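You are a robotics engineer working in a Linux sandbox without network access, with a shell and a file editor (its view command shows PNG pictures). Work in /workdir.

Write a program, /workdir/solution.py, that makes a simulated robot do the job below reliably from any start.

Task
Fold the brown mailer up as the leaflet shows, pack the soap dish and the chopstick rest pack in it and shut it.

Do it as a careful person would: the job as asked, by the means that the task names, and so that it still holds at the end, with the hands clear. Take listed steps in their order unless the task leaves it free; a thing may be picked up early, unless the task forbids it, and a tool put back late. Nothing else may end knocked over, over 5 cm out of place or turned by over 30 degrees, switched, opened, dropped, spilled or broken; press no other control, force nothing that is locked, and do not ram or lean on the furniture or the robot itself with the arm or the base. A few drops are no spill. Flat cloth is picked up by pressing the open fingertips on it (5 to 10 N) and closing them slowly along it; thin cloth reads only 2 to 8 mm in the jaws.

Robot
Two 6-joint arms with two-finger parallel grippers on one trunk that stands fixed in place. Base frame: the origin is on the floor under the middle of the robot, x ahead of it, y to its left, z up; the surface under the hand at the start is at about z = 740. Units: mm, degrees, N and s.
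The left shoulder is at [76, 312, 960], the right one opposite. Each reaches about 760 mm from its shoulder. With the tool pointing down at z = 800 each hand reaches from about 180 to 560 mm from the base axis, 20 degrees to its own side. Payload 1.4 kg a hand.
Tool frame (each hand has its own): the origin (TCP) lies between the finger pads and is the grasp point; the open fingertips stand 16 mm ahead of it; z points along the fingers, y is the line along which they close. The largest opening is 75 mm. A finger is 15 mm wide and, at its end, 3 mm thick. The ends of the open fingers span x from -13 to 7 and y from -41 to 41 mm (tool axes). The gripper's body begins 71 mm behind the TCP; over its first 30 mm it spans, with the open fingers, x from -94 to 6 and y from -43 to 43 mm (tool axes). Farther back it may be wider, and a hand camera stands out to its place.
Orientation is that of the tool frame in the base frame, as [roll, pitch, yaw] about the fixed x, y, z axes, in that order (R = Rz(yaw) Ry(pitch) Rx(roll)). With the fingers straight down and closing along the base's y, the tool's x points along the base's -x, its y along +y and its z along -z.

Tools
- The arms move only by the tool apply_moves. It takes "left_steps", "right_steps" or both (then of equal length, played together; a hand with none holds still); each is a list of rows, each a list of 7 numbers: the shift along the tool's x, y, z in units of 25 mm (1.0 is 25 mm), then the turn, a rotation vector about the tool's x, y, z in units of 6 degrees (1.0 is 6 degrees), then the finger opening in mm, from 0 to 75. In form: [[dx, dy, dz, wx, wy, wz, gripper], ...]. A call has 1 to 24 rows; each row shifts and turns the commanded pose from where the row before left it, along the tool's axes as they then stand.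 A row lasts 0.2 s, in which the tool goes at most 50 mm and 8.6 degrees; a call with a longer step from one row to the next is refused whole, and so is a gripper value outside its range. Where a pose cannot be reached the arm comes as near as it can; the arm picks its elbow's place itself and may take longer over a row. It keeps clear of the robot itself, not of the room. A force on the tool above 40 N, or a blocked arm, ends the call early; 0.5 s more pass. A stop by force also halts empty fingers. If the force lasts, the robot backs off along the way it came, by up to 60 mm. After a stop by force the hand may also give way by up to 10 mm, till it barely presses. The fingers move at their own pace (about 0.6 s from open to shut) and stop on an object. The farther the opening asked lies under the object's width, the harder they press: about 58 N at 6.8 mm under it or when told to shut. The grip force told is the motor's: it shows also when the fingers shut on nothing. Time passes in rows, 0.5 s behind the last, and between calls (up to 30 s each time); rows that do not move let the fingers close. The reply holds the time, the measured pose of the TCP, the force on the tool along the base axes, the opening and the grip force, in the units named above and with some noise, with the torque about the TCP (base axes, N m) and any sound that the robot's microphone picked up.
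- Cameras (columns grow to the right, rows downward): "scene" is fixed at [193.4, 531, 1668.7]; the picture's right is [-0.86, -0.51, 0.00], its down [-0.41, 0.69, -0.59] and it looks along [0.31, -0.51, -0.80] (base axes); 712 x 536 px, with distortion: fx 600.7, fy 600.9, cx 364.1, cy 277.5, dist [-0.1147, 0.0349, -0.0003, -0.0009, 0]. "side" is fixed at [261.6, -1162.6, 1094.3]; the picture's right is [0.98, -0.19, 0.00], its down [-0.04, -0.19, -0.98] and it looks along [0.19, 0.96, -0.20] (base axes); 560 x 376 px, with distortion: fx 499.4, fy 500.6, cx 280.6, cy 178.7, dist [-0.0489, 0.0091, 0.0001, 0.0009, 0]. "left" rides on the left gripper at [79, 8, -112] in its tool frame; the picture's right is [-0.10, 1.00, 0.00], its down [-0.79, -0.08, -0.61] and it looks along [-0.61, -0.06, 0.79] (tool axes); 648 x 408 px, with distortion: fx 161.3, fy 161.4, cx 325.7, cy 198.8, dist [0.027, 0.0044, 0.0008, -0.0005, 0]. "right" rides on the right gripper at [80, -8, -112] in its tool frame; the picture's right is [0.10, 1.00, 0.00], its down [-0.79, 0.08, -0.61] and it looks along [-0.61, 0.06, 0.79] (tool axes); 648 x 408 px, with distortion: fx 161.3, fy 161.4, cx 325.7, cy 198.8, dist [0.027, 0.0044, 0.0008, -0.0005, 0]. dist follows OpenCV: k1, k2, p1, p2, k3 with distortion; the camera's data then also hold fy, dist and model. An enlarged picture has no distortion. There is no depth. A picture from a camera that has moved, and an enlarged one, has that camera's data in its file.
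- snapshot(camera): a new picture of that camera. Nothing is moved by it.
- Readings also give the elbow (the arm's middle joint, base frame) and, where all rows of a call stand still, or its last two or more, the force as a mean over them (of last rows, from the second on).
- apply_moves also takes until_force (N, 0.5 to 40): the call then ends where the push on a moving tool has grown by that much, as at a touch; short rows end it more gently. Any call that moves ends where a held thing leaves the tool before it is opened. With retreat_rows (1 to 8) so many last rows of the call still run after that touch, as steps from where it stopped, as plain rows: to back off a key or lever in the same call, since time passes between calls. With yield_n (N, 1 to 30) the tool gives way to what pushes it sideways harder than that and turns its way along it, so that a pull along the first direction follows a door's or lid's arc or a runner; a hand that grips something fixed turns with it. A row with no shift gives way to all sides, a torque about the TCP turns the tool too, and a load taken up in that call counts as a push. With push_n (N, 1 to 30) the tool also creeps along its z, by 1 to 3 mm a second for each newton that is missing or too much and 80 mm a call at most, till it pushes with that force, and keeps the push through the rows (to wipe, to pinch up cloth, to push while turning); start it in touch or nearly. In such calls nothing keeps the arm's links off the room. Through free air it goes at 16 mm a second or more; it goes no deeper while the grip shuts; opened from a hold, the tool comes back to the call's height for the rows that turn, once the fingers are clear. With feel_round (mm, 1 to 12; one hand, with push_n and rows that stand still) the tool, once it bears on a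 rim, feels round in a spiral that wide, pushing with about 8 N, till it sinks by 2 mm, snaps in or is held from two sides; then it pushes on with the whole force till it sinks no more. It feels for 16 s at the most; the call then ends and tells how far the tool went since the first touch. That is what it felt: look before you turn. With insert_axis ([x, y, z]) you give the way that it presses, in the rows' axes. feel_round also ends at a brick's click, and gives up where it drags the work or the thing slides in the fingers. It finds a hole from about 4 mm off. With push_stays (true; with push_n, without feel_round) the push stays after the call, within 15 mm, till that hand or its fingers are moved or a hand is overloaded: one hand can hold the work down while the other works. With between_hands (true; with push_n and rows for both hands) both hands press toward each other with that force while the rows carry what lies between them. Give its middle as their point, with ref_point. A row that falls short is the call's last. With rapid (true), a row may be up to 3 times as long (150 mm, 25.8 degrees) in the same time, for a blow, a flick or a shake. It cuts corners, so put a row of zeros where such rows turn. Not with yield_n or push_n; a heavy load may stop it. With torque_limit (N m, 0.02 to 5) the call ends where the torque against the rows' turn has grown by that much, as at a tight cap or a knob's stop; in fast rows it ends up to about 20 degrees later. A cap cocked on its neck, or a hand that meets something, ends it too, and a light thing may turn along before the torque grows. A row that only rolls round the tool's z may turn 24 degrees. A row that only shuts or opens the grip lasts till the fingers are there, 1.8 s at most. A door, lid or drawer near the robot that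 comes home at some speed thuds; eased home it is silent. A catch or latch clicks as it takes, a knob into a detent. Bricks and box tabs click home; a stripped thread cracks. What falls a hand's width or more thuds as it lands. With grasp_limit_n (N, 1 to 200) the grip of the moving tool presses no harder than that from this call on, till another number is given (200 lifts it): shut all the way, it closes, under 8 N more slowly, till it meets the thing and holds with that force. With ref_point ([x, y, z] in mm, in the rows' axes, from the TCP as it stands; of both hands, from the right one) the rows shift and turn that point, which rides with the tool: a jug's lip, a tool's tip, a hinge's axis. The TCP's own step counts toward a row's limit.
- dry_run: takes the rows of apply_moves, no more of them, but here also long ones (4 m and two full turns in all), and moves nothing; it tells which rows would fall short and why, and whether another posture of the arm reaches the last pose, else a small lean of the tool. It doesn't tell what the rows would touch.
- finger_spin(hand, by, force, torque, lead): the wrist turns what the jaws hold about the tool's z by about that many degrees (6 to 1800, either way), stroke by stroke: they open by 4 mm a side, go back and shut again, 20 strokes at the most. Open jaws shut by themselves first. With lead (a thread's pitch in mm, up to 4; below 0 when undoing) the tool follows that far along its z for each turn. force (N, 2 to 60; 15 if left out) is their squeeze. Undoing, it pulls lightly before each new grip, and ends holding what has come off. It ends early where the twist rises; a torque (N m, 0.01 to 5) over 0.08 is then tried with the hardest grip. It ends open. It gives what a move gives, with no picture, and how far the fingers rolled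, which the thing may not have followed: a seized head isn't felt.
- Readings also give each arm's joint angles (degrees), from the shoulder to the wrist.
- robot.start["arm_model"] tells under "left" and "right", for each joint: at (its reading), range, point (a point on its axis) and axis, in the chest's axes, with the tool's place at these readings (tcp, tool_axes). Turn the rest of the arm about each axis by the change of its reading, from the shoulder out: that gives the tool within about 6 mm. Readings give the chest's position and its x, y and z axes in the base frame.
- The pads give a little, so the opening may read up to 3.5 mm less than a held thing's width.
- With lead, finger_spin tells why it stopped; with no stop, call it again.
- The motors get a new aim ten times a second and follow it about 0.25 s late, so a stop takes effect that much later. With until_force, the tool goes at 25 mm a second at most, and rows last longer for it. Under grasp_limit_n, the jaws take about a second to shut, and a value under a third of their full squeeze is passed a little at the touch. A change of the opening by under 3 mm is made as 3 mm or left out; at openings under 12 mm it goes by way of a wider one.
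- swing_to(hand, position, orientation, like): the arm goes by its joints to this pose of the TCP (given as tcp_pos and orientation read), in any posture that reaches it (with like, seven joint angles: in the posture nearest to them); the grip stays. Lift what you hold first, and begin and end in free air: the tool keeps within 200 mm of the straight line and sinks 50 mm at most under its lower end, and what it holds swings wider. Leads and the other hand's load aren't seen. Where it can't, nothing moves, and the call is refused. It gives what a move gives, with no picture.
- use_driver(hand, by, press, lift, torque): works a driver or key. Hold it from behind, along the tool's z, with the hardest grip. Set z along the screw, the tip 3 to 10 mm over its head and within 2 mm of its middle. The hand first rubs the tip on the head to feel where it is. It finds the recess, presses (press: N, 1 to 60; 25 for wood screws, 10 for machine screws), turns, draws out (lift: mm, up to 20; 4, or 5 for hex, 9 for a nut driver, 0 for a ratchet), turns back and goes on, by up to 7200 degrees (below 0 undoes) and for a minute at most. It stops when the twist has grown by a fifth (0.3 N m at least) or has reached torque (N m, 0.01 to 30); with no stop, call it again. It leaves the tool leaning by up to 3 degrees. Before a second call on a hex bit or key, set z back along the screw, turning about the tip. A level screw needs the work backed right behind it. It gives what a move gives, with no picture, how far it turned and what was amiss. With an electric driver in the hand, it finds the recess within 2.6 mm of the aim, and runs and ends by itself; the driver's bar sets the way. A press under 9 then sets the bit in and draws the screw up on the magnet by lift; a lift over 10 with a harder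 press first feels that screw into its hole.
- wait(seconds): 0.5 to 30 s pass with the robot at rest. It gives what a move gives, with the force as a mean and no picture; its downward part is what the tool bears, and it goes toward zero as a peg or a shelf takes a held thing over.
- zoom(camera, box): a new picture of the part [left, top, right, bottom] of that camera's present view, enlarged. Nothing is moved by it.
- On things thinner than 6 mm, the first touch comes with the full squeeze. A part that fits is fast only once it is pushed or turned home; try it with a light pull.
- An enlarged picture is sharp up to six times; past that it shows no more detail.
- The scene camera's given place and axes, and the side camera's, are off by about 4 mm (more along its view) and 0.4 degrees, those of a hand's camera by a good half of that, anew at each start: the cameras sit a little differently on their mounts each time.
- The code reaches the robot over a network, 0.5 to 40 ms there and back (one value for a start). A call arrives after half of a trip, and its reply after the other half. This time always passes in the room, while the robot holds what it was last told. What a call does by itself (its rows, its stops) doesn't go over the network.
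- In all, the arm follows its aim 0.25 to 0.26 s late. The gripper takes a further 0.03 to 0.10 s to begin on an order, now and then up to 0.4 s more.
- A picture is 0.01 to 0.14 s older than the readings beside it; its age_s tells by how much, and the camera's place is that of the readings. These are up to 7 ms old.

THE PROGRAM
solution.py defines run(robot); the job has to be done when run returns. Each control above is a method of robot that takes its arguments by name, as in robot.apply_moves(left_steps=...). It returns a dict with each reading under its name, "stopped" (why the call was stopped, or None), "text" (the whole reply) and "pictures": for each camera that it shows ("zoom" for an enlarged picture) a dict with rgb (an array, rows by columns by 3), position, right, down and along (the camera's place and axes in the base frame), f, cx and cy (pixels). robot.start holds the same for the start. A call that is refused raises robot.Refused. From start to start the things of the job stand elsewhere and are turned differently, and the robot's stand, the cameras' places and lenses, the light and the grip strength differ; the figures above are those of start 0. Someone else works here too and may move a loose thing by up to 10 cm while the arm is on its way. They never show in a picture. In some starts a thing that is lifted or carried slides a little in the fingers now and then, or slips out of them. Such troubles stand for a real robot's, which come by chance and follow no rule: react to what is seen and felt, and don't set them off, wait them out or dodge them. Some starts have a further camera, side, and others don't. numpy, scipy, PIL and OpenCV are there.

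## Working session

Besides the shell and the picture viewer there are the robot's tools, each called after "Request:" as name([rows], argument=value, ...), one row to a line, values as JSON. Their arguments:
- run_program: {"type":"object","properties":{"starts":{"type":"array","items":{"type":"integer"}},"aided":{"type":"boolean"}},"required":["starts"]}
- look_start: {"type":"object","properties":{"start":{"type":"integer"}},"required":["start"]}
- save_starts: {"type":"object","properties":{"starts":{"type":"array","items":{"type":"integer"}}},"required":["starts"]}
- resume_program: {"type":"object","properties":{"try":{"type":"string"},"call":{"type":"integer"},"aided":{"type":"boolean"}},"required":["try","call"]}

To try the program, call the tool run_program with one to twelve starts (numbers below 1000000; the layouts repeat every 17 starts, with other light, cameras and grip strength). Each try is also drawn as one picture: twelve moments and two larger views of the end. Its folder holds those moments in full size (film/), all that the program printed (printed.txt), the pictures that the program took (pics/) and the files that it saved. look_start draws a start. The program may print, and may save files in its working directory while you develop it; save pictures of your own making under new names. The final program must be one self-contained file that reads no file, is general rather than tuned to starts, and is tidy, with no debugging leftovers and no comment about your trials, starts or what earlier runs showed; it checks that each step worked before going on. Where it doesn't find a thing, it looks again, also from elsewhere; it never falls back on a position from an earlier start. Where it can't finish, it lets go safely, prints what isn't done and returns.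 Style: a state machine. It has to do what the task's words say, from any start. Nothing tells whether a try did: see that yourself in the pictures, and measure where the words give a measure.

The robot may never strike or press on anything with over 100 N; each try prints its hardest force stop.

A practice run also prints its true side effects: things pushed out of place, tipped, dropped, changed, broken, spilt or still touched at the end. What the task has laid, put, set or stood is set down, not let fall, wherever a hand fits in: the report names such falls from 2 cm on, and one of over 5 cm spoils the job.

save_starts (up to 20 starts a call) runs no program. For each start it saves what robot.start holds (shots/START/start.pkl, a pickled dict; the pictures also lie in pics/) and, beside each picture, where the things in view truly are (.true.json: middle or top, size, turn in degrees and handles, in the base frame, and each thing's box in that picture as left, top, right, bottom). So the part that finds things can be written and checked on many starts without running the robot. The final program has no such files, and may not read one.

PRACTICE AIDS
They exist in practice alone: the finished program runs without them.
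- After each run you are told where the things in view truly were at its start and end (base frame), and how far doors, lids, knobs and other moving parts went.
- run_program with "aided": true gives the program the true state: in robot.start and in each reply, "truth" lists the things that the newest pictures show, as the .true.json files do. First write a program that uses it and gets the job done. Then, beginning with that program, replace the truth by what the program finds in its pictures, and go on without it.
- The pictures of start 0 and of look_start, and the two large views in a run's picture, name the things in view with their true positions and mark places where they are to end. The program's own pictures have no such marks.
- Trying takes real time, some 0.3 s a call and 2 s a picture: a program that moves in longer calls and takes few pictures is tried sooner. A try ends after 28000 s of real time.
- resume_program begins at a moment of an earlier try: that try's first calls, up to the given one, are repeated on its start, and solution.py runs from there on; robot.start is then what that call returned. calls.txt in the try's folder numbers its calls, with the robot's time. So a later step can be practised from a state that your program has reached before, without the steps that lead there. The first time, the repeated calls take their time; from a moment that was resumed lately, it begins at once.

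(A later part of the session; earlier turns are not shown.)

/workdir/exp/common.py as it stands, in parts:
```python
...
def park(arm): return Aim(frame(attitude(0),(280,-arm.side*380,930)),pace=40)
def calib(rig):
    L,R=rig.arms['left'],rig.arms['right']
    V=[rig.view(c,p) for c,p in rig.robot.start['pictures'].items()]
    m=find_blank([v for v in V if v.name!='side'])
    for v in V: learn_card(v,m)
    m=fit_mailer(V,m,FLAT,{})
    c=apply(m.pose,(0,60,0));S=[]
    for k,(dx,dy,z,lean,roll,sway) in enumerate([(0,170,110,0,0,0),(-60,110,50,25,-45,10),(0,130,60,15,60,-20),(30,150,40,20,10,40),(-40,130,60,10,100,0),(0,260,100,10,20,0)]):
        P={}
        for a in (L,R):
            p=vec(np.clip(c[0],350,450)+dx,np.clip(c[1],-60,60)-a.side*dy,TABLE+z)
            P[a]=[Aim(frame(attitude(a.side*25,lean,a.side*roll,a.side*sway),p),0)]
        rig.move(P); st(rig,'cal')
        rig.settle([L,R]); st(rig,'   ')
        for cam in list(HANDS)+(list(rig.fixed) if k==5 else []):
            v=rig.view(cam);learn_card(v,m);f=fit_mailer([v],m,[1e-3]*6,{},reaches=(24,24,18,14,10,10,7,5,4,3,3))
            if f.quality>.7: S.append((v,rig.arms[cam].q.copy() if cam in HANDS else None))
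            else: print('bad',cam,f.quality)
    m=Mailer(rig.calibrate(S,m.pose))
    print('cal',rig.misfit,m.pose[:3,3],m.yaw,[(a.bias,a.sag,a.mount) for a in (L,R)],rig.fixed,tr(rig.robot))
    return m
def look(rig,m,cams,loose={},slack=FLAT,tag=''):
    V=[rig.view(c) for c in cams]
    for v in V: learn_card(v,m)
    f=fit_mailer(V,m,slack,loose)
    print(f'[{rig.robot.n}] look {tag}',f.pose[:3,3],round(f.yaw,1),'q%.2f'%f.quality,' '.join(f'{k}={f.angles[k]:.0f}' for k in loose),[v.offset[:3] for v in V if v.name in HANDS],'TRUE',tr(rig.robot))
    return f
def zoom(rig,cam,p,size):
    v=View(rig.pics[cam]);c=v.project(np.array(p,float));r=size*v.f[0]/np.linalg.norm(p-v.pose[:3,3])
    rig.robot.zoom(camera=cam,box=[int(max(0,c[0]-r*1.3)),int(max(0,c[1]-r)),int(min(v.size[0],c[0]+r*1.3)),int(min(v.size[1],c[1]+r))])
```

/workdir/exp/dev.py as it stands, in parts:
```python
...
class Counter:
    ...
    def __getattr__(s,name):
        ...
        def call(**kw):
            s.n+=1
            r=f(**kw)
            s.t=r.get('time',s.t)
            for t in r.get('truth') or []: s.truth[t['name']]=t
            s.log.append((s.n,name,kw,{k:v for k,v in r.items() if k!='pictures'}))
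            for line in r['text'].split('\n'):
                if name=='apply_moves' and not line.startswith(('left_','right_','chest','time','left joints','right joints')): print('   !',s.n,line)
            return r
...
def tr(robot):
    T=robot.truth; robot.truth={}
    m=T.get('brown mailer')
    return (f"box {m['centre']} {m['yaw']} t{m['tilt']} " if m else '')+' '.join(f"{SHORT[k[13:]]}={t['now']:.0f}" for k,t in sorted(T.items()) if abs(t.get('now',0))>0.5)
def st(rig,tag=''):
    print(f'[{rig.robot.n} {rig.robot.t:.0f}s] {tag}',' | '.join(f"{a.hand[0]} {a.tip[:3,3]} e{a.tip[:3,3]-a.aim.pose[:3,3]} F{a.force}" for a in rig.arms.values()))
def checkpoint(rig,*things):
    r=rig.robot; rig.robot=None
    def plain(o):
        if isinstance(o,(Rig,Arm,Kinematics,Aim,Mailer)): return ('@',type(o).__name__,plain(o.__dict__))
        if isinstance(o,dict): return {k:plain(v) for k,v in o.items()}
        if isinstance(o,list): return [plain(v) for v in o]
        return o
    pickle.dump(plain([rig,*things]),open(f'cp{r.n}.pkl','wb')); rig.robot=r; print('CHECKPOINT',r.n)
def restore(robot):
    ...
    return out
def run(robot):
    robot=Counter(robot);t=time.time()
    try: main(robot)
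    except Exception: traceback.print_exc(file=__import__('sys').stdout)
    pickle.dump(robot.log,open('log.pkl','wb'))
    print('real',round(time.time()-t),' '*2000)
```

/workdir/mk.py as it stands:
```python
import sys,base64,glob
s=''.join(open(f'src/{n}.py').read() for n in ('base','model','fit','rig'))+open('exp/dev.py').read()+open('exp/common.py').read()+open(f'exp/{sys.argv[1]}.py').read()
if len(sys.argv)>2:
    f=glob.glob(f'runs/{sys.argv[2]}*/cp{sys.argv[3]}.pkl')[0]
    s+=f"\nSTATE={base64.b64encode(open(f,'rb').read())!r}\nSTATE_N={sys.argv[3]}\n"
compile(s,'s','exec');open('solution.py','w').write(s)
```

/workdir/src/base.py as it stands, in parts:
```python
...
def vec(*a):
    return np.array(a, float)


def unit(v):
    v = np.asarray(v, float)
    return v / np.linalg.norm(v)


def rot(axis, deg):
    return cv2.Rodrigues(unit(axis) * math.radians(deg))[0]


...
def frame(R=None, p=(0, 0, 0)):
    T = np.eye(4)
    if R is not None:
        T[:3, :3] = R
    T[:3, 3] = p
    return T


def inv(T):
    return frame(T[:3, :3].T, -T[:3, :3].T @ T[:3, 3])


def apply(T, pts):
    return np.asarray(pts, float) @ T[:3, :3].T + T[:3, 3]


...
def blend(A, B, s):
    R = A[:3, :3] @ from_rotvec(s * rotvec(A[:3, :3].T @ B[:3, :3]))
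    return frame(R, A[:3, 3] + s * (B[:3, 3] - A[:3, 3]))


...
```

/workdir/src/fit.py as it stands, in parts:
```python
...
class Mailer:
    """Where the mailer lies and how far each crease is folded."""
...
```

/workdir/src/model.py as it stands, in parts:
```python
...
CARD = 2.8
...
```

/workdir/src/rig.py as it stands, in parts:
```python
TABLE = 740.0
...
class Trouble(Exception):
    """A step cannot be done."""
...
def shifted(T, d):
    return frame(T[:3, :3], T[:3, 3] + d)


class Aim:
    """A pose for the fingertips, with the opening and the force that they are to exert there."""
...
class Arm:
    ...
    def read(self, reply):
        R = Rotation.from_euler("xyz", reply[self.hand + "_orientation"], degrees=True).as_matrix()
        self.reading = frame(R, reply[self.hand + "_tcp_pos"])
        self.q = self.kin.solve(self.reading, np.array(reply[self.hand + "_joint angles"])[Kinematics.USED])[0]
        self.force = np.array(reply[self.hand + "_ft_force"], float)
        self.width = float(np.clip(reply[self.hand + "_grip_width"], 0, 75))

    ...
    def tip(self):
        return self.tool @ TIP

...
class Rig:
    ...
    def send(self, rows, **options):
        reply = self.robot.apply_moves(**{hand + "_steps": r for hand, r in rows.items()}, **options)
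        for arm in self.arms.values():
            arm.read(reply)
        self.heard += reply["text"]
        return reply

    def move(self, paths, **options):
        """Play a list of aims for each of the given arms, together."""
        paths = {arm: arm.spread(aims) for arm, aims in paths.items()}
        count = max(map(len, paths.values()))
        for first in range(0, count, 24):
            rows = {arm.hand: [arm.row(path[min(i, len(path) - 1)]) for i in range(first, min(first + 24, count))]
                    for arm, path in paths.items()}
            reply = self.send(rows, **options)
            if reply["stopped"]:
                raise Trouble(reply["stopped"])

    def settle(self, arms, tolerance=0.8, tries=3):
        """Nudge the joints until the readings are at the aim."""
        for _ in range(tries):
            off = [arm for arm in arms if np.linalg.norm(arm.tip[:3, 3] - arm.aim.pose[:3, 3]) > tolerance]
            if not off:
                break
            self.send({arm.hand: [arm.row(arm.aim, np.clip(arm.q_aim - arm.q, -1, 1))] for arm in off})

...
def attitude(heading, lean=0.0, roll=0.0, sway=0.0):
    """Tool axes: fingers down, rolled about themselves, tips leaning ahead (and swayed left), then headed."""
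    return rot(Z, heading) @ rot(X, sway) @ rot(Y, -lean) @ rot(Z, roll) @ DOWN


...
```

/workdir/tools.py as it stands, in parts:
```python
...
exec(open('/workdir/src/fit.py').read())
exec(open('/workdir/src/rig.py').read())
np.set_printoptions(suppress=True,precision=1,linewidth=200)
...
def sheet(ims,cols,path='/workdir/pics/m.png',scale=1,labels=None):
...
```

```bash
cd /workdir && cat > show.py <<'E'
#!/usr/bin/env python3
import sys,glob,os,re
from tools import sheet,cv2
# usage: show.py run|last pattern [from] [to] [cols] [scale]
a=sys.argv[1:]
d=sorted(glob.glob('runs/*'))[-1] if a[0]=='last' else glob.glob(f'runs/{a[0]}*')[0]
lo,hi=(int(a[2]),int(a[3])) if len(a)>3 else (1,9999)
fs=[f for f in sorted(glob.glob(d+'/pics/*.png')) if re.search(a[1],os.path.basename(f)) and lo<=int(os.path.basename(f).split('_')[0])<=hi]
print([os.path.basename(f)[:-4] for f in fs])
sheet([cv2.imread(f)[...,::-1] for f in fs],int(a[4]) if len(a)>4 else 3,scale=float(a[5]) if len(a)>5 else 1,labels=[os.path.basename(f)[:-4] for f in fs])
E
cat > p <<'E'
#!/bin/bash
d=$(ls -d runs/${1}* | tail -1); echo $d; sed 's/ *$//' $d/printed.txt | sed 's/  */ /g; s/\[ /[/g; s/array//g' | cut -c1-${2:-330}
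E
chmod +x p show.py; ./p | tail -n +13; ./show.py last zoom 1 999 4 0.8
```

```text
 ! 16 stops so far: 3
 ! 16 stopped in row 1 (left hand): the arm was blocked (arm near the other arm); the commanded pose is now the measured one
[16 17s] l [415.3 83.4 797.5] e[-16.5 -4.7 -2.5] F[0.4 0. -1. ] | r [417.7 -165.6 798.2] e[-14.2 6.3 -1.8] F[-0.1 0.9 0.3]
 ! 19 stops so far: 3
[19 21s] cal l [441. 124.1 788. ] e[-20.8 16. 8. ] F[-0.6 0.1 1.7] | r [443.7 -206.1 775.5] e[-18.2 -14.2 -4.5] F[0.4 -1. 2. ]
 ! 20 stops so far: 3
 ! 21 stops so far: 3
 ! 22 stops so far: 3
[22 23s] l [440.7 104.2 777.6] e[-21.1 -3.9 -2.4] F[-0.7 0.1 1.1] | r [444.2 -187.8 766.2] e[-17.7 4.1 -13.8] F[0.4 -0.8 -2.1]
 ! 25 stops so far: 3
[25 28s] cal l [393.6 81.5 826.1] e[1.8 -6.6 26.1] F[4.1 -1.3 -0.1] | r [390.3 -158.2 809.6] e[-1.6 13.7 9.6] F[2.5 0.4 -0.7]
 ! 26 stops so far: 3
 ! 27 stops so far: 3
 ! 28 stops so far: 3
[28 30s] l [396. 68.9 827.1] e[4.1 -19.2 27.1] F[-1.4 2.2 0.2] | r [391.2 -147. 809.7] e[-0.6 24.9 9.7] F[-0.9 -0.8 0.7]
 ! 31 stops so far: 3
[31 34s] cal l [353.5 215.5 812.9] e[-78.4 -2.6 -27.1] F[2.8 0.1 -0.8] | r [351.5 -294.2 798.3] e[-80.3 7.7 -41.7] F[-1.7 0.6 0.4]
 ! 32 stops so far: 3
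 ! 33 stops so far: 3
 ! 34 stops so far: 3
[34 36s] l [356.3 207.6 811.2] e[-75.6 -10.5 -28.8] F[2. -0.3 0.1] | r [358. -285.8 797.4] e[-73.9 16.1 -42.6] F[-3.1 0.3 0.8]
cal 0.5558864569943781 [383.1 -5.1 739.6] -127.69383837566613 [(([0.5, -0.5, 0.2, -0.6, 1.3, -2.5]), ([1.1, 1. , 0. ]), ([-1. , -3.6, -1.8, -0.2, -0.2, 0.1])), (([0.2, -0.5, 0.5, -0.4, 1.2, 3.5]), ([0.7, 0.7, 0.3]), ([3.9, 3.2, -1.1, -0.3, -0.1, -0.1]))] {'scene': ([1.1, -0.4, -0.9, 0.1, -0.2, -0. ]), 'side': ([-1.2, -0.4, -1.6,
CHECKPOINT 38
 ! 39 stops so far: 3
[39 41s] press l [356.1 210.4 808.7] e[-77.3 -10.2 -30.5] F[-0.8 -0.2 -0.4] | r [469.5 -13.4 775.9] e[70.6 3.9 33.5] F[0.2 -0.2 0.8]
 ! 40 stops so far: 3
[40 42s] drag l [356.1 210.5 808.7] e[-77.3 -10.1 -30.5] F[-0.2 0.1 0.4] | r [491.6 -5.5 779.8] e[81.6 -5.5 37. ] F[-0.8 -0.1 -0.2]
 ! 41 stops so far: 3
[44] look [390.3 -6. 740. ] -89.3 q0.06 [([0.1, -0.1, 0. ]), ([-0.1, 0.2, -0.6])] TRUE box [384.0, -7.0, 741.0] -128.0 t0
CHECKPOINT 44
 ! 45 stops so far: 3
 ! 46 left hand out of reach, approached as far as the arm can: row 10 (row 10: the arm would meet the other arm; short by 4.0 mm and 1.0 degrees)
 ! 46 stops so far: 3
[46 50s] down l [404.6 57.8 819. ] e[15.2 -6.3 76.2] F[-0.1 1.2 0.2] | r [346. 21.8 806. ] e[84.7 74.4 64.3] F[-1. -0.8 0.5]
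 ! 48 stops so far: 3
[48 52s] in l [408.8 59.7 819.1] e[19.3 -4.3 76.3] F[1.9 0.2 0.2] | r [358.4 12.7 809.1] e[87.5 65.1 67.4] F[-5. -4.4 0.2]
[50] look [391.9 -6.3 740. ] -88.5 q0.06 [([-0., 0., -0.])] TRUE box [384.0, -7.0, 741.0] -128.0 t0
 ! 51 stops so far: 3
[51 52s] arc10 l [409.3 59.5 819.5] e[19.9 -4.5 76.7] F[0.4 1.3 0.7] | r [368.5 6.7 824.1] e[96.7 59.1 71.5] F[2.3 3.3 -1.7]
box [384.0, -7.0, 741.0] -128.0 t0
 ! 53 stops so far: 3
[53 54s] arc30 l [409.2 59.3 819.6] e[19.7 -4.8 76.8] F[-0.4 0.4 0.7] | r [375.7 0.3 843.6] e[96.5 52.6 70.6] F[0.6 3.3 -0.1]
box [384.0, -7.0, 741.0] -128.0 t0
 ! 55 stops so far: 3
[55 56s] arc60 l [409.1 59.3 819.7] e[19.6 -4.8 76.9] F[0.3 0.6 -0.6] | r [385.9 -18.2 853.6] e[83.8 33.9 57.8] F[-3.1 -3.1 -0.6]
box [384.0, -7.0, 741.0] -128.0 t0
 ! 57 stops so far: 3
[57 57s] arc90 l [409.1 59.3 819.7] e[19.6 -4.8 76.9] F[0.6 -0.7 0.2] | r [404. -32.1 848.8] e[70.6 19.6 44.6] F[-3.6 -4.6 1. ]
box [384.0, -7.0, 741.0] -128.0 t0
 ! 59 stops so far: 3
box [384.0, -7.0, 741.0] -128.0 t0
box [384.0, -7.0, 741.0] -128.0 t0
real 51
['055_zoom', '057_zoom', '060_zoom', '062_zoom', '065_zoom', '067_zoom', '069_zoom']
```

View /workdir/pics/m.png

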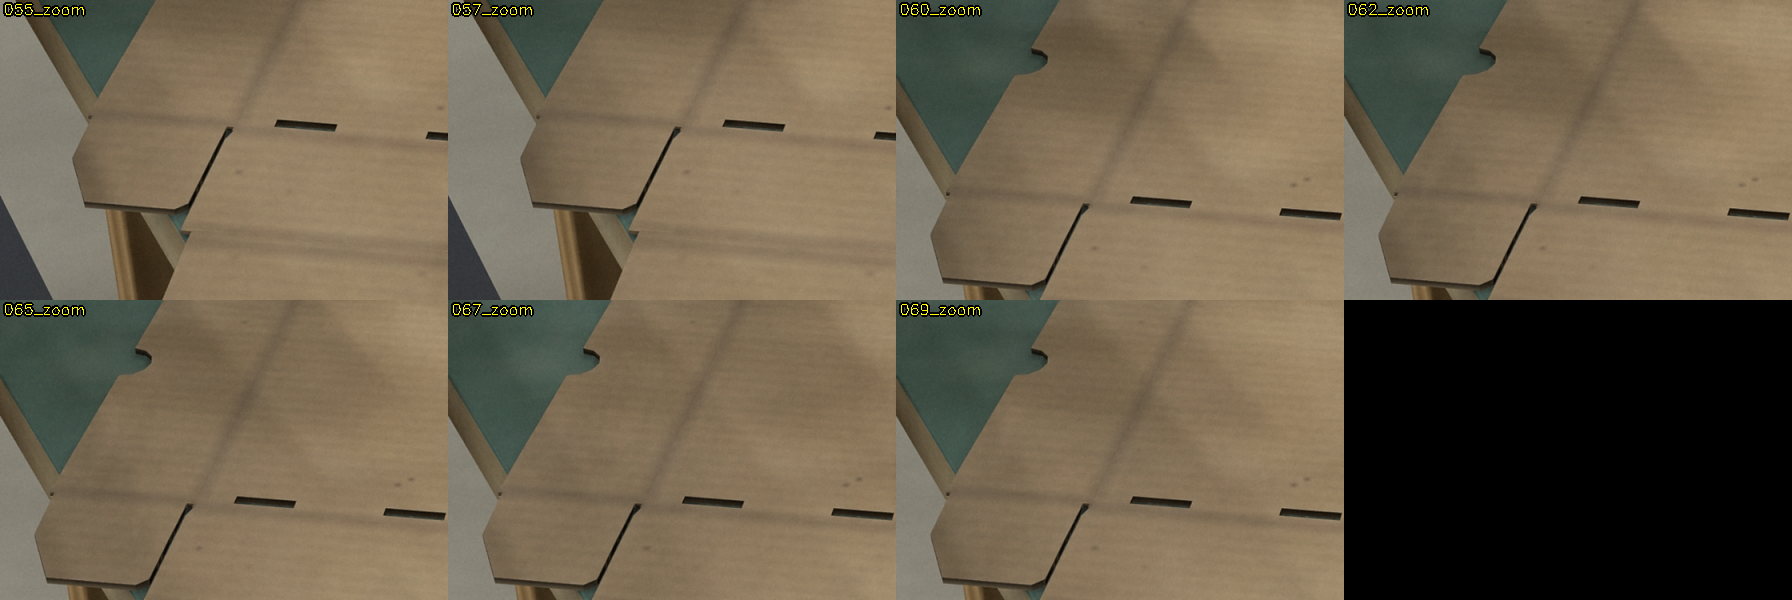

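```bash
cd /workdir && python3 - <<'E'
s=open('src/rig.py').read()
s=s.replace("""        self.heard += reply["text"]
""","""        self.heard += reply["text"]
        if reply["stopped"] or "out of reach" in reply["text"]:
            raise Trouble(reply["stopped"] or "a pose was out of reach")
""").replace("""            reply = self.send(rows, **options)
            if reply["stopped"]:
                raise Trouble(reply["stopped"])
""","""            self.send(rows, **options)
""").replace("tolerance=0.8, tries=3","tolerance=1.2, tries=2").replace("np.clip(arm.q_aim - arm.q, -1, 1)","0.6 * np.clip(arm.q_aim - arm.q, -1, 1)")
open('src/rig.py','w').write(s)
s=open('exp/common.py').read()
s=s.replace("(0,130,60,15,60,-20)","(0,140,60,15,60,0)").replace("rig.move(P); st(rig,'cal')\n        rig.settle([L,R]); st(rig,'   ')","rig.move(P)")
open('exp/common.py','w').write(s)
s=open('exp/dev.py').read()
s=s.replace("'left joints'","'stops so','left joints'").replace("print('real',round(time.time()-t),' '*2000)","print('real',round(time.time()-t),' '*1500+'.')")
s=s.replace("except Exception: traceback.print_exc(file=__import__('sys').stdout)","except Exception as e: print('EXC',repr(e),[(f.name,f.lineno) for f in traceback.extract_tb(e.__traceback__)])")
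open('exp/dev.py','w').write(s)
E
python3 mk.py e2
```

```text
(no output)
```

Request:
run_program(starts=[12], aided=true)

```text
start 12: the program ran to its end; ended at 35 s after 28 calls; force stops 0; side effects: none; picture: runs/006_start12/film.png
truly, at the start (base frame, mm): brown mailer middle [384.0, -7.0, 741.0], turned -128.0 degrees; soap dish middle [530.0, 313.0, 749.0], turned 112.0 degrees; brown mailer inside top [387.0, -9.0, 743.0], turned -128.0 degrees; chopstick rest pack middle [433.0, -319.0, 748.0], turned 134.0 degrees; brown mailer right back ear middle [379.0, -155.0, 741.0], turned to 0.0 degrees (shut 90.0, open 0.0); brown mailer right outer wall middle [306.0, -109.0, 741.0], turned to -0.0 degrees (shut 90.0, open 0.0); brown mailer right wall top middle [285.0, -135.0, 741.0], turned to 0.0 degrees (shut 90.0, open 0.0); brown mailer right inner wall middle [265.0, -161.0, 741.0], turned to 0.0 degrees (shut 90.0, open 0.0); brown mailer right lid wing middle [456.0, -200.0, 741.0], turned to 0.0 degrees (shut 90.0, open 0.0); brown mailer back wall middle [453.0, -60.0, 741.0], turned to -0.0 degrees (shut 90.0, open 0.0); brown mailer right front ear middle [242.0, -50.0, 741.0], turned to -0.0 degrees (shut 90.0, open 0.0); brown mailer lid middle [521.0, -113.0, 741.0], turned to -0.0 degrees (shut 90.0, open 0.0); brown mailer front wall middle [315.0, 46.0, 741.0], turned to 0.0 degrees (shut 90.0, open 0.0); brown mailer tuck flap middle [587.0, -163.0, 741.0], turned to -0.0 degrees (shut 90.0, open 0.0); brown mailer left back ear middle [526.0, 36.0, 741.0], turned to 0.0 degrees (shut 90.0, open 0.0); brown mailer left lid wing middle [589.0, -27.0, 741.0], turned to 0.0 degrees (shut 90.0, open 0.0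)
truly, at the end (base frame, mm): brown mailer middle [384.0, -6.0, 741.0], turned -128.0 degrees; soap dish middle [530.0, 313.0, 749.0], turned 112.0 degrees; brown mailer inside top [387.0, -9.0, 743.0], turned -128.0 degrees; chopstick rest pack middle [433.0, -319.0, 748.0], turned 134.0 degrees; brown mailer right front ear middle [242.0, -49.0, 742.0], turned to 0.0 degrees (shut 90.0, open 0.0); brown mailer right outer wall middle [305.0, -108.0, 742.0], turned to 0.0 degrees (shut 90.0, open 0.0); brown mailer right wall top middle [285.0, -135.0, 742.0], turned to -0.0 degrees (shut 90.0, open 0.0); brown mailer left front ear middle [389.0, 142.0, 742.0], turned to 0.0 degrees (shut 90.0, open 0.0); brown mailer right inner wall middle [265.0, -161.0, 742.0], turned to -0.0 degrees (shut 90.0, open 0.0); brown mailer front wall middle [314.0, 47.0, 742.0], turned to 0.0 degrees (shut 90.0, open 0.0); brown mailer left wall top middle [482.0, 122.0, 742.0], turned to -0.0 degrees (shut 90.0, open 0.0); brown mailer left inner wall middle [502.0, 148.0, 742.0], turned to -0.0 degrees (shut 90.0, open 0.0); brown mailer left outer wall middle [462.0, 96.0, 742.0], turned to 0.0 degrees (shut 90.0, open 0.0); brown mailer right back ear middle [379.0, -154.0, 742.0], turned to 0.0 degrees (shut 90.0, open 0.0); brown mailer back wall middle [453.0, -60.0, 741.0], turned to -0.0 degrees (shut 90.0, open 0.0); brown mailer left back ear middle [525.0, 37.0, 742.0], turned to 0.0 degrees (shut 90.0, open 0.0)
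truly, parts that move: brown mailer right back ear turns from 90 (shut) to 0 (open) degrees: 0 at the start, 0 to 0 on the way, 0 at the end; brown mailer right outer wall turns from 90 (shut) to 0 (open) degrees: -0 at the start, -0 to -0 on the way, 0 at the end; brown mailer right wall top turns from 90 (shut) to 0 (open) degrees: 0 at the start, 0 to 0 on the way, -0 at the end; brown mailer right inner wall turns from 90 (shut) to 0 (open) degrees: 0 at the start, 0 to 0 on the way, -0 at the end; brown mailer right lid wing turns from 90 (shut) to 0 (open) degrees: 0 at the start, 0 to 0 on the way, 0 at the end; brown mailer back wall turns from 90 (shut) to 0 (open) degrees: -0 at the start, -0 to -0 on the way, -0 at the end; brown mailer right front ear turns from 90 (shut) to 0 (open) degrees: -0 at the start, -0 to -0 on the way, 0 at the end; brown mailer lid turns from 90 (shut) to 0 (open) degrees: -0 at the start, -0 to -0 on the way, 0 at the end
), array([-1.6, -2.9, -0.4, -0.1, -0.2,  0.1])), (array([ 0.5, -0.6,  1. , -0.4,  1.3,  3.6]), array([-0.5,  0.4,  0.5]), array([ 4.1,  3.1,  0.2, -0.4,  0.1, -0.1]))] {'scene': array([ 0.2,  0.1, -0.7,  0.1, -0.2, -0.1]), 'side': array([-1.9,  0.2, -1.6, -0.2,  0.1, -0.1])} box [384.0, -7.0, 741.0] -128.0 t0 
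CHECKPOINT 20
[21 28s] press l [431.1 222.  840.8] e[0.5 0.7 0.4] F[-1.   0.5  0.3] | r [394.8 -17.6 744.2] e[-2.5 -1.2  1.4] F[-1.1 -1.3 10.2]
[22 30s] drag l [431.1 222.  840.8] e[0.5 0.7 0.4] F[-0.1  0.2 -1.1] | r [415.   -7.7 745.7] e[ 5.  -7.7  2.9] F[ 5.6  1.4 10.2]
[26] look  [391.3  -6.1 740. ] -88.9 q0.05  [array([ 0.3, -0. , -0.1]), array([ 0. ,  0. , -0.2])] TRUE box [384.0, -6.0, 741.0] -128.0 t0 
CHECKPOINT 26
   ! 28 right hand out of reach, approached as far as the arm can: row 3 (row 3: the arm would meet the robot's body; short by 10.0 mm and 0.0 degrees)
EXC Trouble('a pose was out of reach') [('run', 771), ('main', 828), ('move', 609), ('send', 599)]
real 33                                                                                                                                                                                                                                                                                                                                                                                                                                                                                                                                                                                                                                                                                                                                                                                                                                                                                                                                                                                                                                                                                                                                                                                                                                                                                                                                                                                                                                                                                                                                                             .
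```

```bash
cd /workdir && ./p; ./show.py last zoom 1 999 4 0.8
```

```text
runs/006_start12
cal 0.7907637870475376 [381.5 -4.2 740. ] -127.68834707966823 [(([0.5, -1. , 1.3, -0.7, 1.4, -2.5]), ([0.7, -0.3, 0.4]), ([-1.6, -2.9, -0.4, -0.1, -0.2, 0.1])), (([0.5, -0.6, 1. , -0.4, 1.3, 3.6]), ([-0.5, 0.4, 0.5]), ([4.1, 3.1, 0.2, -0.4, 0.1, -0.1]))] {'scene': ([0.2, 0.1, -0.7, 0.1, -0.2, -0.1]), 'side': ([-1.9, 0.2, -1.6, -
CHECKPOINT 20
[21 28s] press l [431.1 222. 840.8] e[0.5 0.7 0.4] F[-1. 0.5 0.3] | r [394.8 -17.6 744.2] e[-2.5 -1.2 1.4] F[-1.1 -1.3 10.2]
[22 30s] drag l [431.1 222. 840.8] e[0.5 0.7 0.4] F[-0.1 0.2 -1.1] | r [415. -7.7 745.7] e[5. -7.7 2.9] F[5.6 1.4 10.2]
[26] look [391.3 -6.1 740. ] -88.9 q0.05 [([0.3, -0. , -0.1]), ([0. , 0. , -0.2])] TRUE box [384.0, -6.0, 741.0] -128.0 t0
CHECKPOINT 26
 ! 28 right hand out of reach, approached as far as the arm can: row 3 (row 3: the arm would meet the robot's body; short by 10.0 mm and 0.0 degrees)
EXC Trouble('a pose was out of reach') [('run', 771), ('main', 828), ('move', 609), ('send', 599)]
real 33 .
[]Traceback (most recent call last):
  File "/workdir/./show.py", line 10, in <module>
    sheet([cv2.imread(f)[...,::-1] for f in fs],int(a[4]) if len(a)>4 else 3,scale=float(a[5]) if len(a)>5 else 1,labels=[os.path.basename(f)[:-4] for f in fs])
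    ~~~~~^^^^^^^^^^^^^^^^^^^^^^^^^^^^^^^^^^^^^^^^^^^^^^^^^^^^^^^^^^^^^^^^^^^^^^^^^^^^^^^^^^^^^^^^^^^^^^^^^^^^^^^^^^^^^^^^^^^^^^^^^^^^^^^^^^^^^^^^^^^^^^^^^^^^^^^
  File "/workdir/tools.py", line 18, in sheet
    h=max(i.shape[0] for i in ims);w=max(i.shape[1] for i in ims);rows=-(-len(ims)//cols)
ValueError: max() iterable argument is empty
```

View /workdir/pics/m.png

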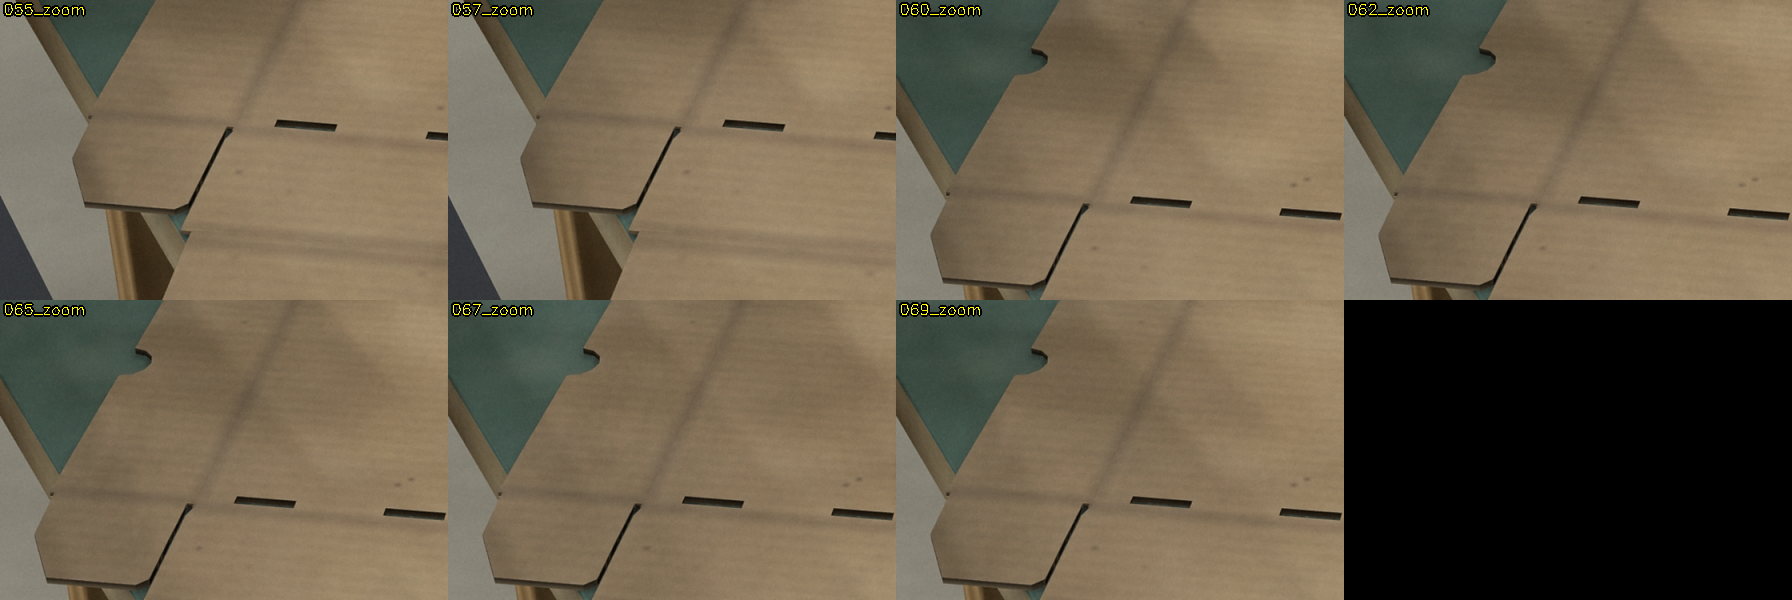

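```bash
cd /workdir && sed -i "s/,' '\*1500+'.')/)/" exp/dev.py && python3 - <<'E'
s=open('/workdir/exp/dev.py').read()
s=s.replace("""def run(robot):
""","""import builtins
OUT=[]
def print(*a,**k): OUT.append(' '.join(map(str,a)))
def run(robot):
""").replace("""    print('real',round(time.time()-t))""","""    open('out.txt','w').write('\\n'.join(OUT)+'\\n'); builtins.print('real',round(time.time()-t),OUT[-1][:200])""")
open('/workdir/exp/dev.py','w').write(s)
E
sed -i 's/printed.txt/out.txt/' p
cat > exp/e3.py <<'E'
def main(robot):
    rig,m=restore(robot);L,R=rig.arms['left'],rig.arms['right']
    rig.move({L:[park(L)]})
    for k,(grip,lean,sway,N) in enumerate([(0,0,0,4),(0,0,0,14),(0,30,0,8),(0,-15,0,8),(0,0,30,8),(30,30,0,8),(30,0,0,8),(30,10,0,20)]):
        d=vec(0,20,0)*(-1)**k
        T=frame(attitude(40,lean,0,sway),vec(370,-40,TABLE+CARD)-d)
        rig.move({R:[Aim(shifted(T,Z*20),grip),Aim(T,pace=10),Aim(T,force=-N*Z)]});p0=R.tip[:3,3]
        rig.move({R:[Aim(shifted(T,2*d),force=-N*Z+0.4*N*unit(d),pace=6)]});p1=R.tip[:3,3];F=R.force
        rig.move({R:[Aim(frame(T[:3,:3],R.tip[:3,3])),Aim(frame(T[:3,:3],R.tip[:3,3]+20*Z))]})
        print((grip,lean,sway,N),p0,p1-p0,F)
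        m=look(rig,m,['scene'])
    for roll in (0,90):
        T=frame(attitude(-10,0,roll),vec(420,-330,900))
        rig.move({R:[Aim(T,20)]});zoom(rig,'side',T[:3,3]+35*Z,50)
        zoom(rig,'side',T[:3,3]+130*Z,150)
    checkpoint(rig,m)
E
python3 mk.py e3 006 20
```

```text
(no output)
```

Request:
resume_program(try="006_start12", call=20, aided=true)

```text
start 12: the program ran to its end; ended at 83 s after 39 calls; force stops 0; side effects: none; picture: runs/007_start12/film.png
truly, at the start (base frame, mm): brown mailer middle [384.0, -7.0, 741.0], turned -128.0 degrees; soap dish middle [530.0, 313.0, 749.0], turned 112.0 degrees; brown mailer inside top [387.0, -9.0, 743.0], turned -128.0 degrees; chopstick rest pack middle [433.0, -319.0, 748.0], turned 134.0 degrees; brown mailer right back ear middle [379.0, -155.0, 741.0], turned to 0.0 degrees (shut 90.0, open 0.0); brown mailer right outer wall middle [306.0, -109.0, 741.0], turned to -0.0 degrees (shut 90.0, open 0.0); brown mailer right wall top middle [285.0, -135.0, 741.0], turned to 0.0 degrees (shut 90.0, open 0.0); brown mailer right inner wall middle [265.0, -161.0, 741.0], turned to 0.0 degrees (shut 90.0, open 0.0); brown mailer right lid wing middle [456.0, -200.0, 741.0], turned to 0.0 degrees (shut 90.0, open 0.0); brown mailer back wall middle [453.0, -60.0, 741.0], turned to -0.0 degrees (shut 90.0, open 0.0); brown mailer right front ear middle [242.0, -50.0, 741.0], turned to -0.0 degrees (shut 90.0, open 0.0); brown mailer lid middle [521.0, -113.0, 741.0], turned to -0.0 degrees (shut 90.0, open 0.0); brown mailer front wall middle [315.0, 46.0, 741.0], turned to 0.0 degrees (shut 90.0, open 0.0); brown mailer tuck flap middle [587.0, -163.0, 741.0], turned to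 -0.0 degrees (shut 90.0, open 0.0); brown mailer left back ear middle [526.0, 36.0, 741.0], turned to 0.0 degrees (shut 90.0, open 0.0); brown mailer left lid wing middle [589.0, -27.0, 741.0], turned to 0.0 degrees (shut 90.0, open 0.0)
truly, at the end (base frame, mm): brown mailer middle [391.0, 11.0, 742.0], turned -129.0 degrees; soap dish middle [530.0, 313.0, 749.0], turned 112.0 degrees; brown mailer inside top [394.0, 8.0, 743.0], turned -129.0 degrees; chopstick rest pack middle [433.0, -319.0, 748.0], turned 134.0 degrees; brown mailer right lid wing middle [458.0, -184.0, 742.0], turned to 0.0 degrees (shut 90.0, open 0.0); brown mailer right back ear middle [383.0, -137.0, 742.0], turned to 0.0 degrees (shut 90.0, open 0.0); brown mailer right inner wall middle [269.0, -141.0, 742.0], turned to -0.0 degrees (shut 90.0, open 0.0); brown mailer tuck flap middle [590.0, -150.0, 742.0], turned to 0.0 degrees (shut 90.0, open 0.0); brown mailer right wall top middle [289.0, -115.0, 742.0], turned to -0.0 degrees (shut 90.0, open 0.0); brown mailer lid middle [526.0, -98.0, 741.0], turned to 0.0 degrees (shut 90.0, open 0.0); brown mailer right outer wall middle [310.0, -89.0, 742.0], turned to 0.0 degrees (shut 90.0, open 0.0); brown mailer left front ear middle [400.0, 158.0, 742.0], turned to 0.0 degrees (shut 90.0, open 0.0); brown mailer back wall middle [459.0, -44.0, 742.0], turned to -0.0 degrees (shut 90.0, open 0.0); brown mailer front wall middle [323.0, 65.0, 742.0], turned to 0.0 degrees (shut 90.0, open 0.0); brown mailer left inner wall middle [513.0, 162.0, 742.0], turned to -0.0 degrees (shut 90.0, open 0.0); brown mailer left wall top middle [493.0, 137.0, 742.0], turned to -0.0 degrees (shut 90.0, open 0.0)
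truly, parts that move: brown mailer right back ear turns from 90 (shut) to 0 (open) degrees: 0 at the start, 0 to 0 on the way, 0 at the end; brown mailer right outer wall turns from 90 (shut) to 0 (open) degrees: -0 at the start, -0 to -0 on the way, 0 at the end; brown mailer right wall top turns from 90 (shut) to 0 (open) degrees: 0 at the start, 0 to 0 on the way, -0 at the end; brown mailer right inner wall turns from 90 (shut) to 0 (open) degrees: 0 at the start, 0 to 0 on the way, -0 at the end; brown mailer right lid wing turns from 90 (shut) to 0 (open) degrees: 0 at the start, 0 to 0 on the way, 0 at the end; brown mailer back wall turns from 90 (shut) to 0 (open) degrees: -0 at the start, -0 to -0 on the way, -0 at the end; brown mailer right front ear turns from 90 (shut) to 0 (open) degrees: -0 at the start, -0 to -0 on the way, 0 at the end; brown mailer lid turns from 90 (shut) to 0 (open) degrees: -0 at the start, -0 to -0 on the way, 0 at the end
real 73 CHECKPOINT 59
```

```bash
cd /workdir && ./p; ./show.py last zoom 1 999 2 1.5
```

```text
runs/007_start12
(0, 0, 0, 4) [369.8 -61.4 744.3] [-2.3 31. 1.1] [-2. -3.6 4.7]
[25] look [381.7 18.6 740. ] -129.0 q0.93 [] TRUE box [384.0, 16.0, 742.0] -129.0 t0
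(0, 0, 0, 14) [370.1 -22. 743.9] [3.6 -23.4 0.2] [1.4 7. 12.8]
[29] look [382.7 0.5 740. ] -128.3 q0.92 [] TRUE box [385.0, -2.0, 742.0] -128.0 t0
(0, 30, 0, 8) [368.1 -61.3 745.8] [4.8 24.8 0.8] [-3.6 -6.3 13.5]
[33] look [390.7 22. 740. ] -129.1 q0.93 [] TRUE box [393.0, 19.0, 742.0] -129.0 t0
(0, -15, 0, 8) [370.4 -20. 747.1] [2.2 -31.9 -0.1] [0.8 5.6 10.2]
[37] look [390.2 -2.1 740. ] -128.1 q0.89 [] TRUE box [393.0, -5.0, 742.0] -128.0 t0
(0, 0, 30, 8) [369.8 -60.3 744.3] [-4.4 34. 1.2] [-1.5 -3.3 7. ]
[41] look [386.1 25.8 740. ] -129.9 q0.92 [] TRUE box [388.0, 23.0, 741.0] -130.0 t0
(30, 30, 0, 8) [368.8 -21.7 746.3] [5.7 -25.6 0.6] [-0.2 3.9 6.2]
[45] look [388.6 7.2 740. ] -128.4 q0.92 [] TRUE box [391.0, 4.0, 742.0] -128.0 t0
(30, 0, 0, 8) [368.7 -61.2 743.8] [-5.3 26.8 1.7] [-0.1 -5.2 10. ]
[49] look [386.6 26.5 740. ] -129.5 q0.92 [] TRUE box [389.0, 24.0, 741.0] -130.0 t0
(30, 10, 0, 20) [368.2 -22.1 743.8] [2.8 -19.4 -1.1] [-1.4 8.5 18.3]
[53] look [388.8 13.4 740. ] -128.9 q0.92 [] TRUE box [391.0, 11.0, 742.0] -129.0 t0
CHECKPOINT 59
['067_zoom', '068_zoom', '071_zoom', '072_zoom']
```

View /workdir/pics/m.png

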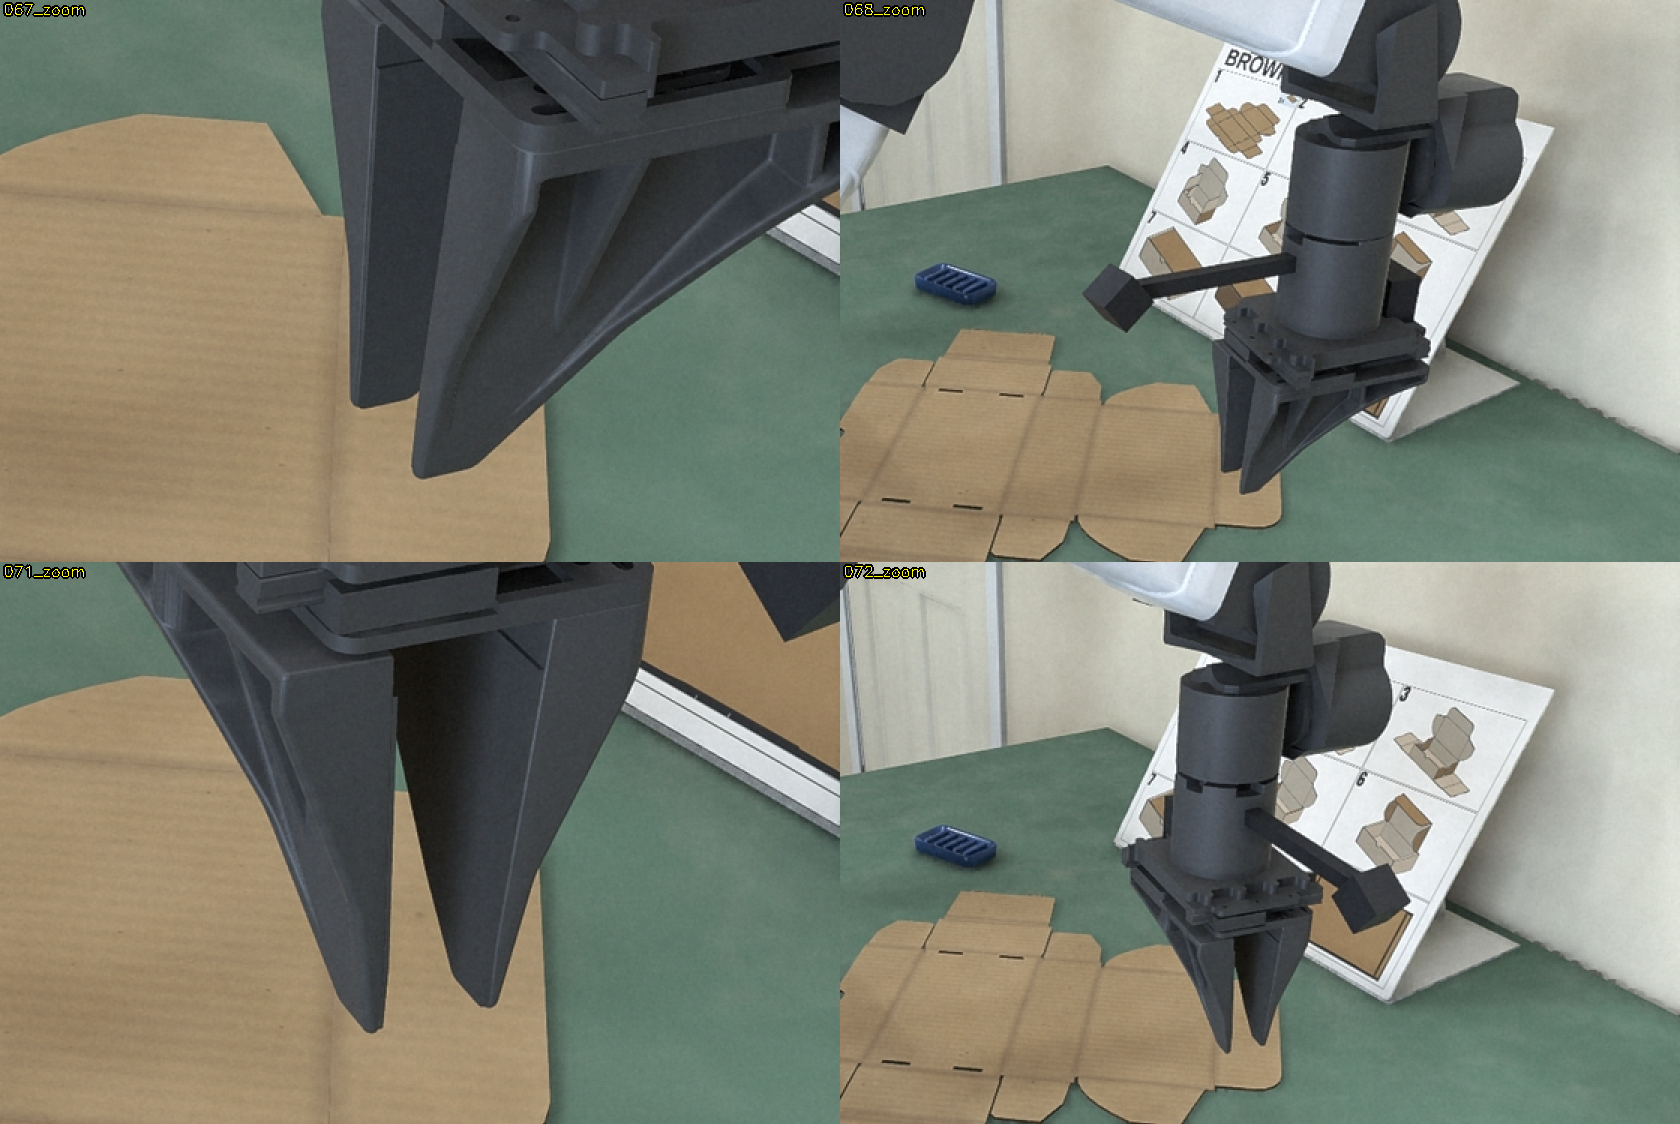

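```bash
cd /workdir && cat > exp/e4.py <<'E'
def drag(rig,m,arm,goal,uv,heading,N=6):
    C=frame(None,(0,60,0))
    grab=inv(goal)@frame(attitude(heading),apply(goal,(*uv,CARD)))
    P=[blend(m.pose@C,goal@C,s)@inv(C)@grab for s in np.linspace(0,1,13)]
    rig.move({arm:[Aim(shifted(P[0],Z*30),70),Aim(P[0],pace=10),Aim(P[0],force=-N*Z)]+[Aim(b,force=-N*Z+0.75*N*unit(b[:3,3]-a[:3,3]),pace=15) for a,b in zip(P,P[1:])]});st(rig,'drag')
    m=look(rig,Mailer(goal),['scene',arm.hand])
    rig.move({arm:[Aim(P[-1]),Aim(shifted(P[-1],Z*50))]})
    return look(rig,m,['scene',arm.hand])
def main(robot):
    rig,m=restore(robot);L,R=rig.arms['left'],rig.arms['right']
    goal=frame(rot(Z,-90),(410,0,TABLE))
    m=drag(rig,m,R,goal,(128,0),20)
    checkpoint(rig,m)
    B=m.pose
    H=frame(attitude(0,10,0,-25),apply(B,(-70,0,CARD)))
    A=attitude(0,25,90,15)
    def arc(a,r): return apply(B,(45,-57.5-r*math.cos(math.radians(a)),2.5+r*math.sin(math.radians(a))))
    def rad(a): return B[:3,:3]@vec(0,math.cos(math.radians(a)),-math.sin(math.radians(a)))
    T=frame(A,arc(0,72))
    rig.move({R:[Aim(shifted(T,Z*40),0)]})
    rig.move({L:[Aim(shifted(H,Z*40),0),Aim(H,pace=10),Aim(H,force=-12*Z)],R:[Aim(T,pace=10),Aim(T,force=-2*Z)]});st(rig,'down')
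    zoom(rig,'side',arc(0,60),40)
    rig.move({R:[Aim(frame(A,arc(0,62.5)),force=-1.5*Z+2*rad(0),pace=3),Aim(frame(A,arc(0,62.5)),force=-1*Z+6*rad(0))]});st(rig,'in')
    zoom(rig,'side',arc(0,60),40)
    m=look(rig,m,['scene','right','left'])
    a0=0
    for a1 in (10,30,60,90):
        rig.move({R:[Aim(frame(A,arc(a,62.5)),force=6*rad(a)+1.0*rad(a-90)) for a in np.arange(a0+5,a1+1,5)]});st(rig,f'arc{a1}');a0=a1
        zoom(rig,'side',arc(0,40)+Z*30,60);print(tr(robot))
    rig.move({R:[Aim(shifted(R.aim.pose,(-15,0,10))),Aim(shifted(R.aim.pose,(-30,-20,30)))]})
    zoom(rig,'side',arc(0,40)+Z*30,60);print(tr(robot))
    robot.wait(seconds=5)
    robot.snapshot(camera='scene');print(tr(robot))
    checkpoint(rig,m)
E
python3 mk.py e4 006 20
```

```text
(no output)
```

Request:
resume_program(try="006_start12", call=20, aided=true)

```text
start 12: the program ran to its end; ended at 54 s after 27 calls; force stops 0; side effects: post box is still touched; picture: runs/008_start12/film.png
truly, at the start (base frame, mm): brown mailer middle [384.0, -7.0, 741.0], turned -128.0 degrees; soap dish middle [530.0, 313.0, 749.0], turned 112.0 degrees; brown mailer inside top [387.0, -9.0, 743.0], turned -128.0 degrees; chopstick rest pack middle [433.0, -319.0, 748.0], turned 134.0 degrees; brown mailer right back ear middle [379.0, -155.0, 741.0], turned to 0.0 degrees (shut 90.0, open 0.0); brown mailer right outer wall middle [306.0, -109.0, 741.0], turned to -0.0 degrees (shut 90.0, open 0.0); brown mailer right wall top middle [285.0, -135.0, 741.0], turned to 0.0 degrees (shut 90.0, open 0.0); brown mailer right inner wall middle [265.0, -161.0, 741.0], turned to 0.0 degrees (shut 90.0, open 0.0); brown mailer right lid wing middle [456.0, -200.0, 741.0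], turned to 0.0 degrees (shut 90.0, open 0.0); brown mailer back wall middle [453.0, -60.0, 741.0], turned to -0.0 degrees (shut 90.0, open 0.0); brown mailer right front ear middle [242.0, -50.0, 741.0], turned to -0.0 degrees (shut 90.0, open 0.0); brown mailer lid middle [521.0, -113.0, 741.0], turned to -0.0 degrees (shut 90.0, open 0.0); brown mailer front wall middle [315.0, 46.0, 741.0], turned to 0.0 degrees (shut 90.0, open 0.0); brown mailer tuck flap middle [587.0, -163.0, 741.0], turned to -0.0 degrees (shut 90.0, open 0.0); brown mailer left back ear middle [526.0, 36.0, 741.0], turned to 0.0 degrees (shut 90.0, open 0.0); brown mailer left lid wing middle [589.0, -27.0, 741.0], turned to 0.0 degrees (shut 90.0, open 0.0)
truly, at the end (base frame, mm): brown mailer middle [422.0, -11.0, 741.0], turned -113.0 degrees; soap dish middle [530.0, 313.0, 749.0], turned 112.0 degrees; brown mailer inside top [426.0, -12.0, 743.0], turned -113.0 degrees; chopstick rest pack middle [433.0, -319.0, 748.0], turned 134.0 degrees; brown mailer left outer wall middle [473.0, 107.0, 742.0], turned to 0.0 degrees (shut 90.0, open 0.0); brown mailer left front ear middle [391.0, 134.0, 742.0], turned to 0.0 degrees (shut 90.0, open 0.0); brown mailer front wall middle [342.0, 24.0, 741.0], turned to 0.0 degrees (shut 90.0, open 0.0); brown mailer left wall top middle [486.0, 138.0, 742.0], turned to 0.0 degrees (shut 90.0, open 0.0); brown mailer right front ear middle [295.0, -87.0, 742.0], turned to 0.0 degrees (shut 90.0, open 0.0); brown mailer left inner wall middle [499.0, 168.0, 742.0], turned to -0.0 degrees (shut 90.0, open 0.0); brown mailer right outer wall middle [371.0, -129.0, 742.0], turned to 0.0 degrees (shut 90.0, open 0.0); brown mailer left back ear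 middle [549.0, 66.0, 742.0], turned to 0.0 degrees (shut 90.0, open 0.0); brown mailer right wall top middle [358.0, -159.0, 742.0], turned to 0.1 degrees (shut 90.0, open 0.0); brown mailer back wall middle [503.0, -45.0, 741.0], turned to -0.0 degrees (shut 90.0, open 0.0); brown mailer right inner wall middle [345.0, -189.0, 742.0], turned to -0.0 degrees (shut 90.0, open 0.0); brown mailer right back ear middle [453.0, -155.0, 742.0], turned to 0.0 degrees (shut 90.0, open 0.0)
truly, parts that move: brown mailer right back ear turns from 90 (shut) to 0 (open) degrees: 0 at the start, 0 to 0 on the way, 0 at the end; brown mailer right outer wall turns from 90 (shut) to 0 (open) degrees: -0 at the start, -0 to -0 on the way, 0 at the end; brown mailer right wall top turns from 90 (shut) to 0 (open) degrees: 0 at the start, 0 to 0.1 on the way, 0.1 at the end; brown mailer right inner wall turns from 90 (shut) to 0 (open) degrees: 0 at the start, 0 to 0 on the way, -0 at the end; brown mailer right lid wing turns from 90 (shut) to 0 (open) degrees: 0 at the start, 0 to 0 on the way, 0 at the end; brown mailer back wall turns from 90 (shut) to 0 (open) degrees: -0 at the start, -0 to -0 on the way, -0 at the end; brown mailer right front ear turns from 90 (shut) to 0 (open) degrees: -0 at the start, -0 to -0 on the way, 0 at the end; brown mailer lid turns from 90 (shut) to 0 (open) degrees: -0 at the start, -0 to -0 on the way, -0 at the end
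real 43 CHECKPOINT 47
```

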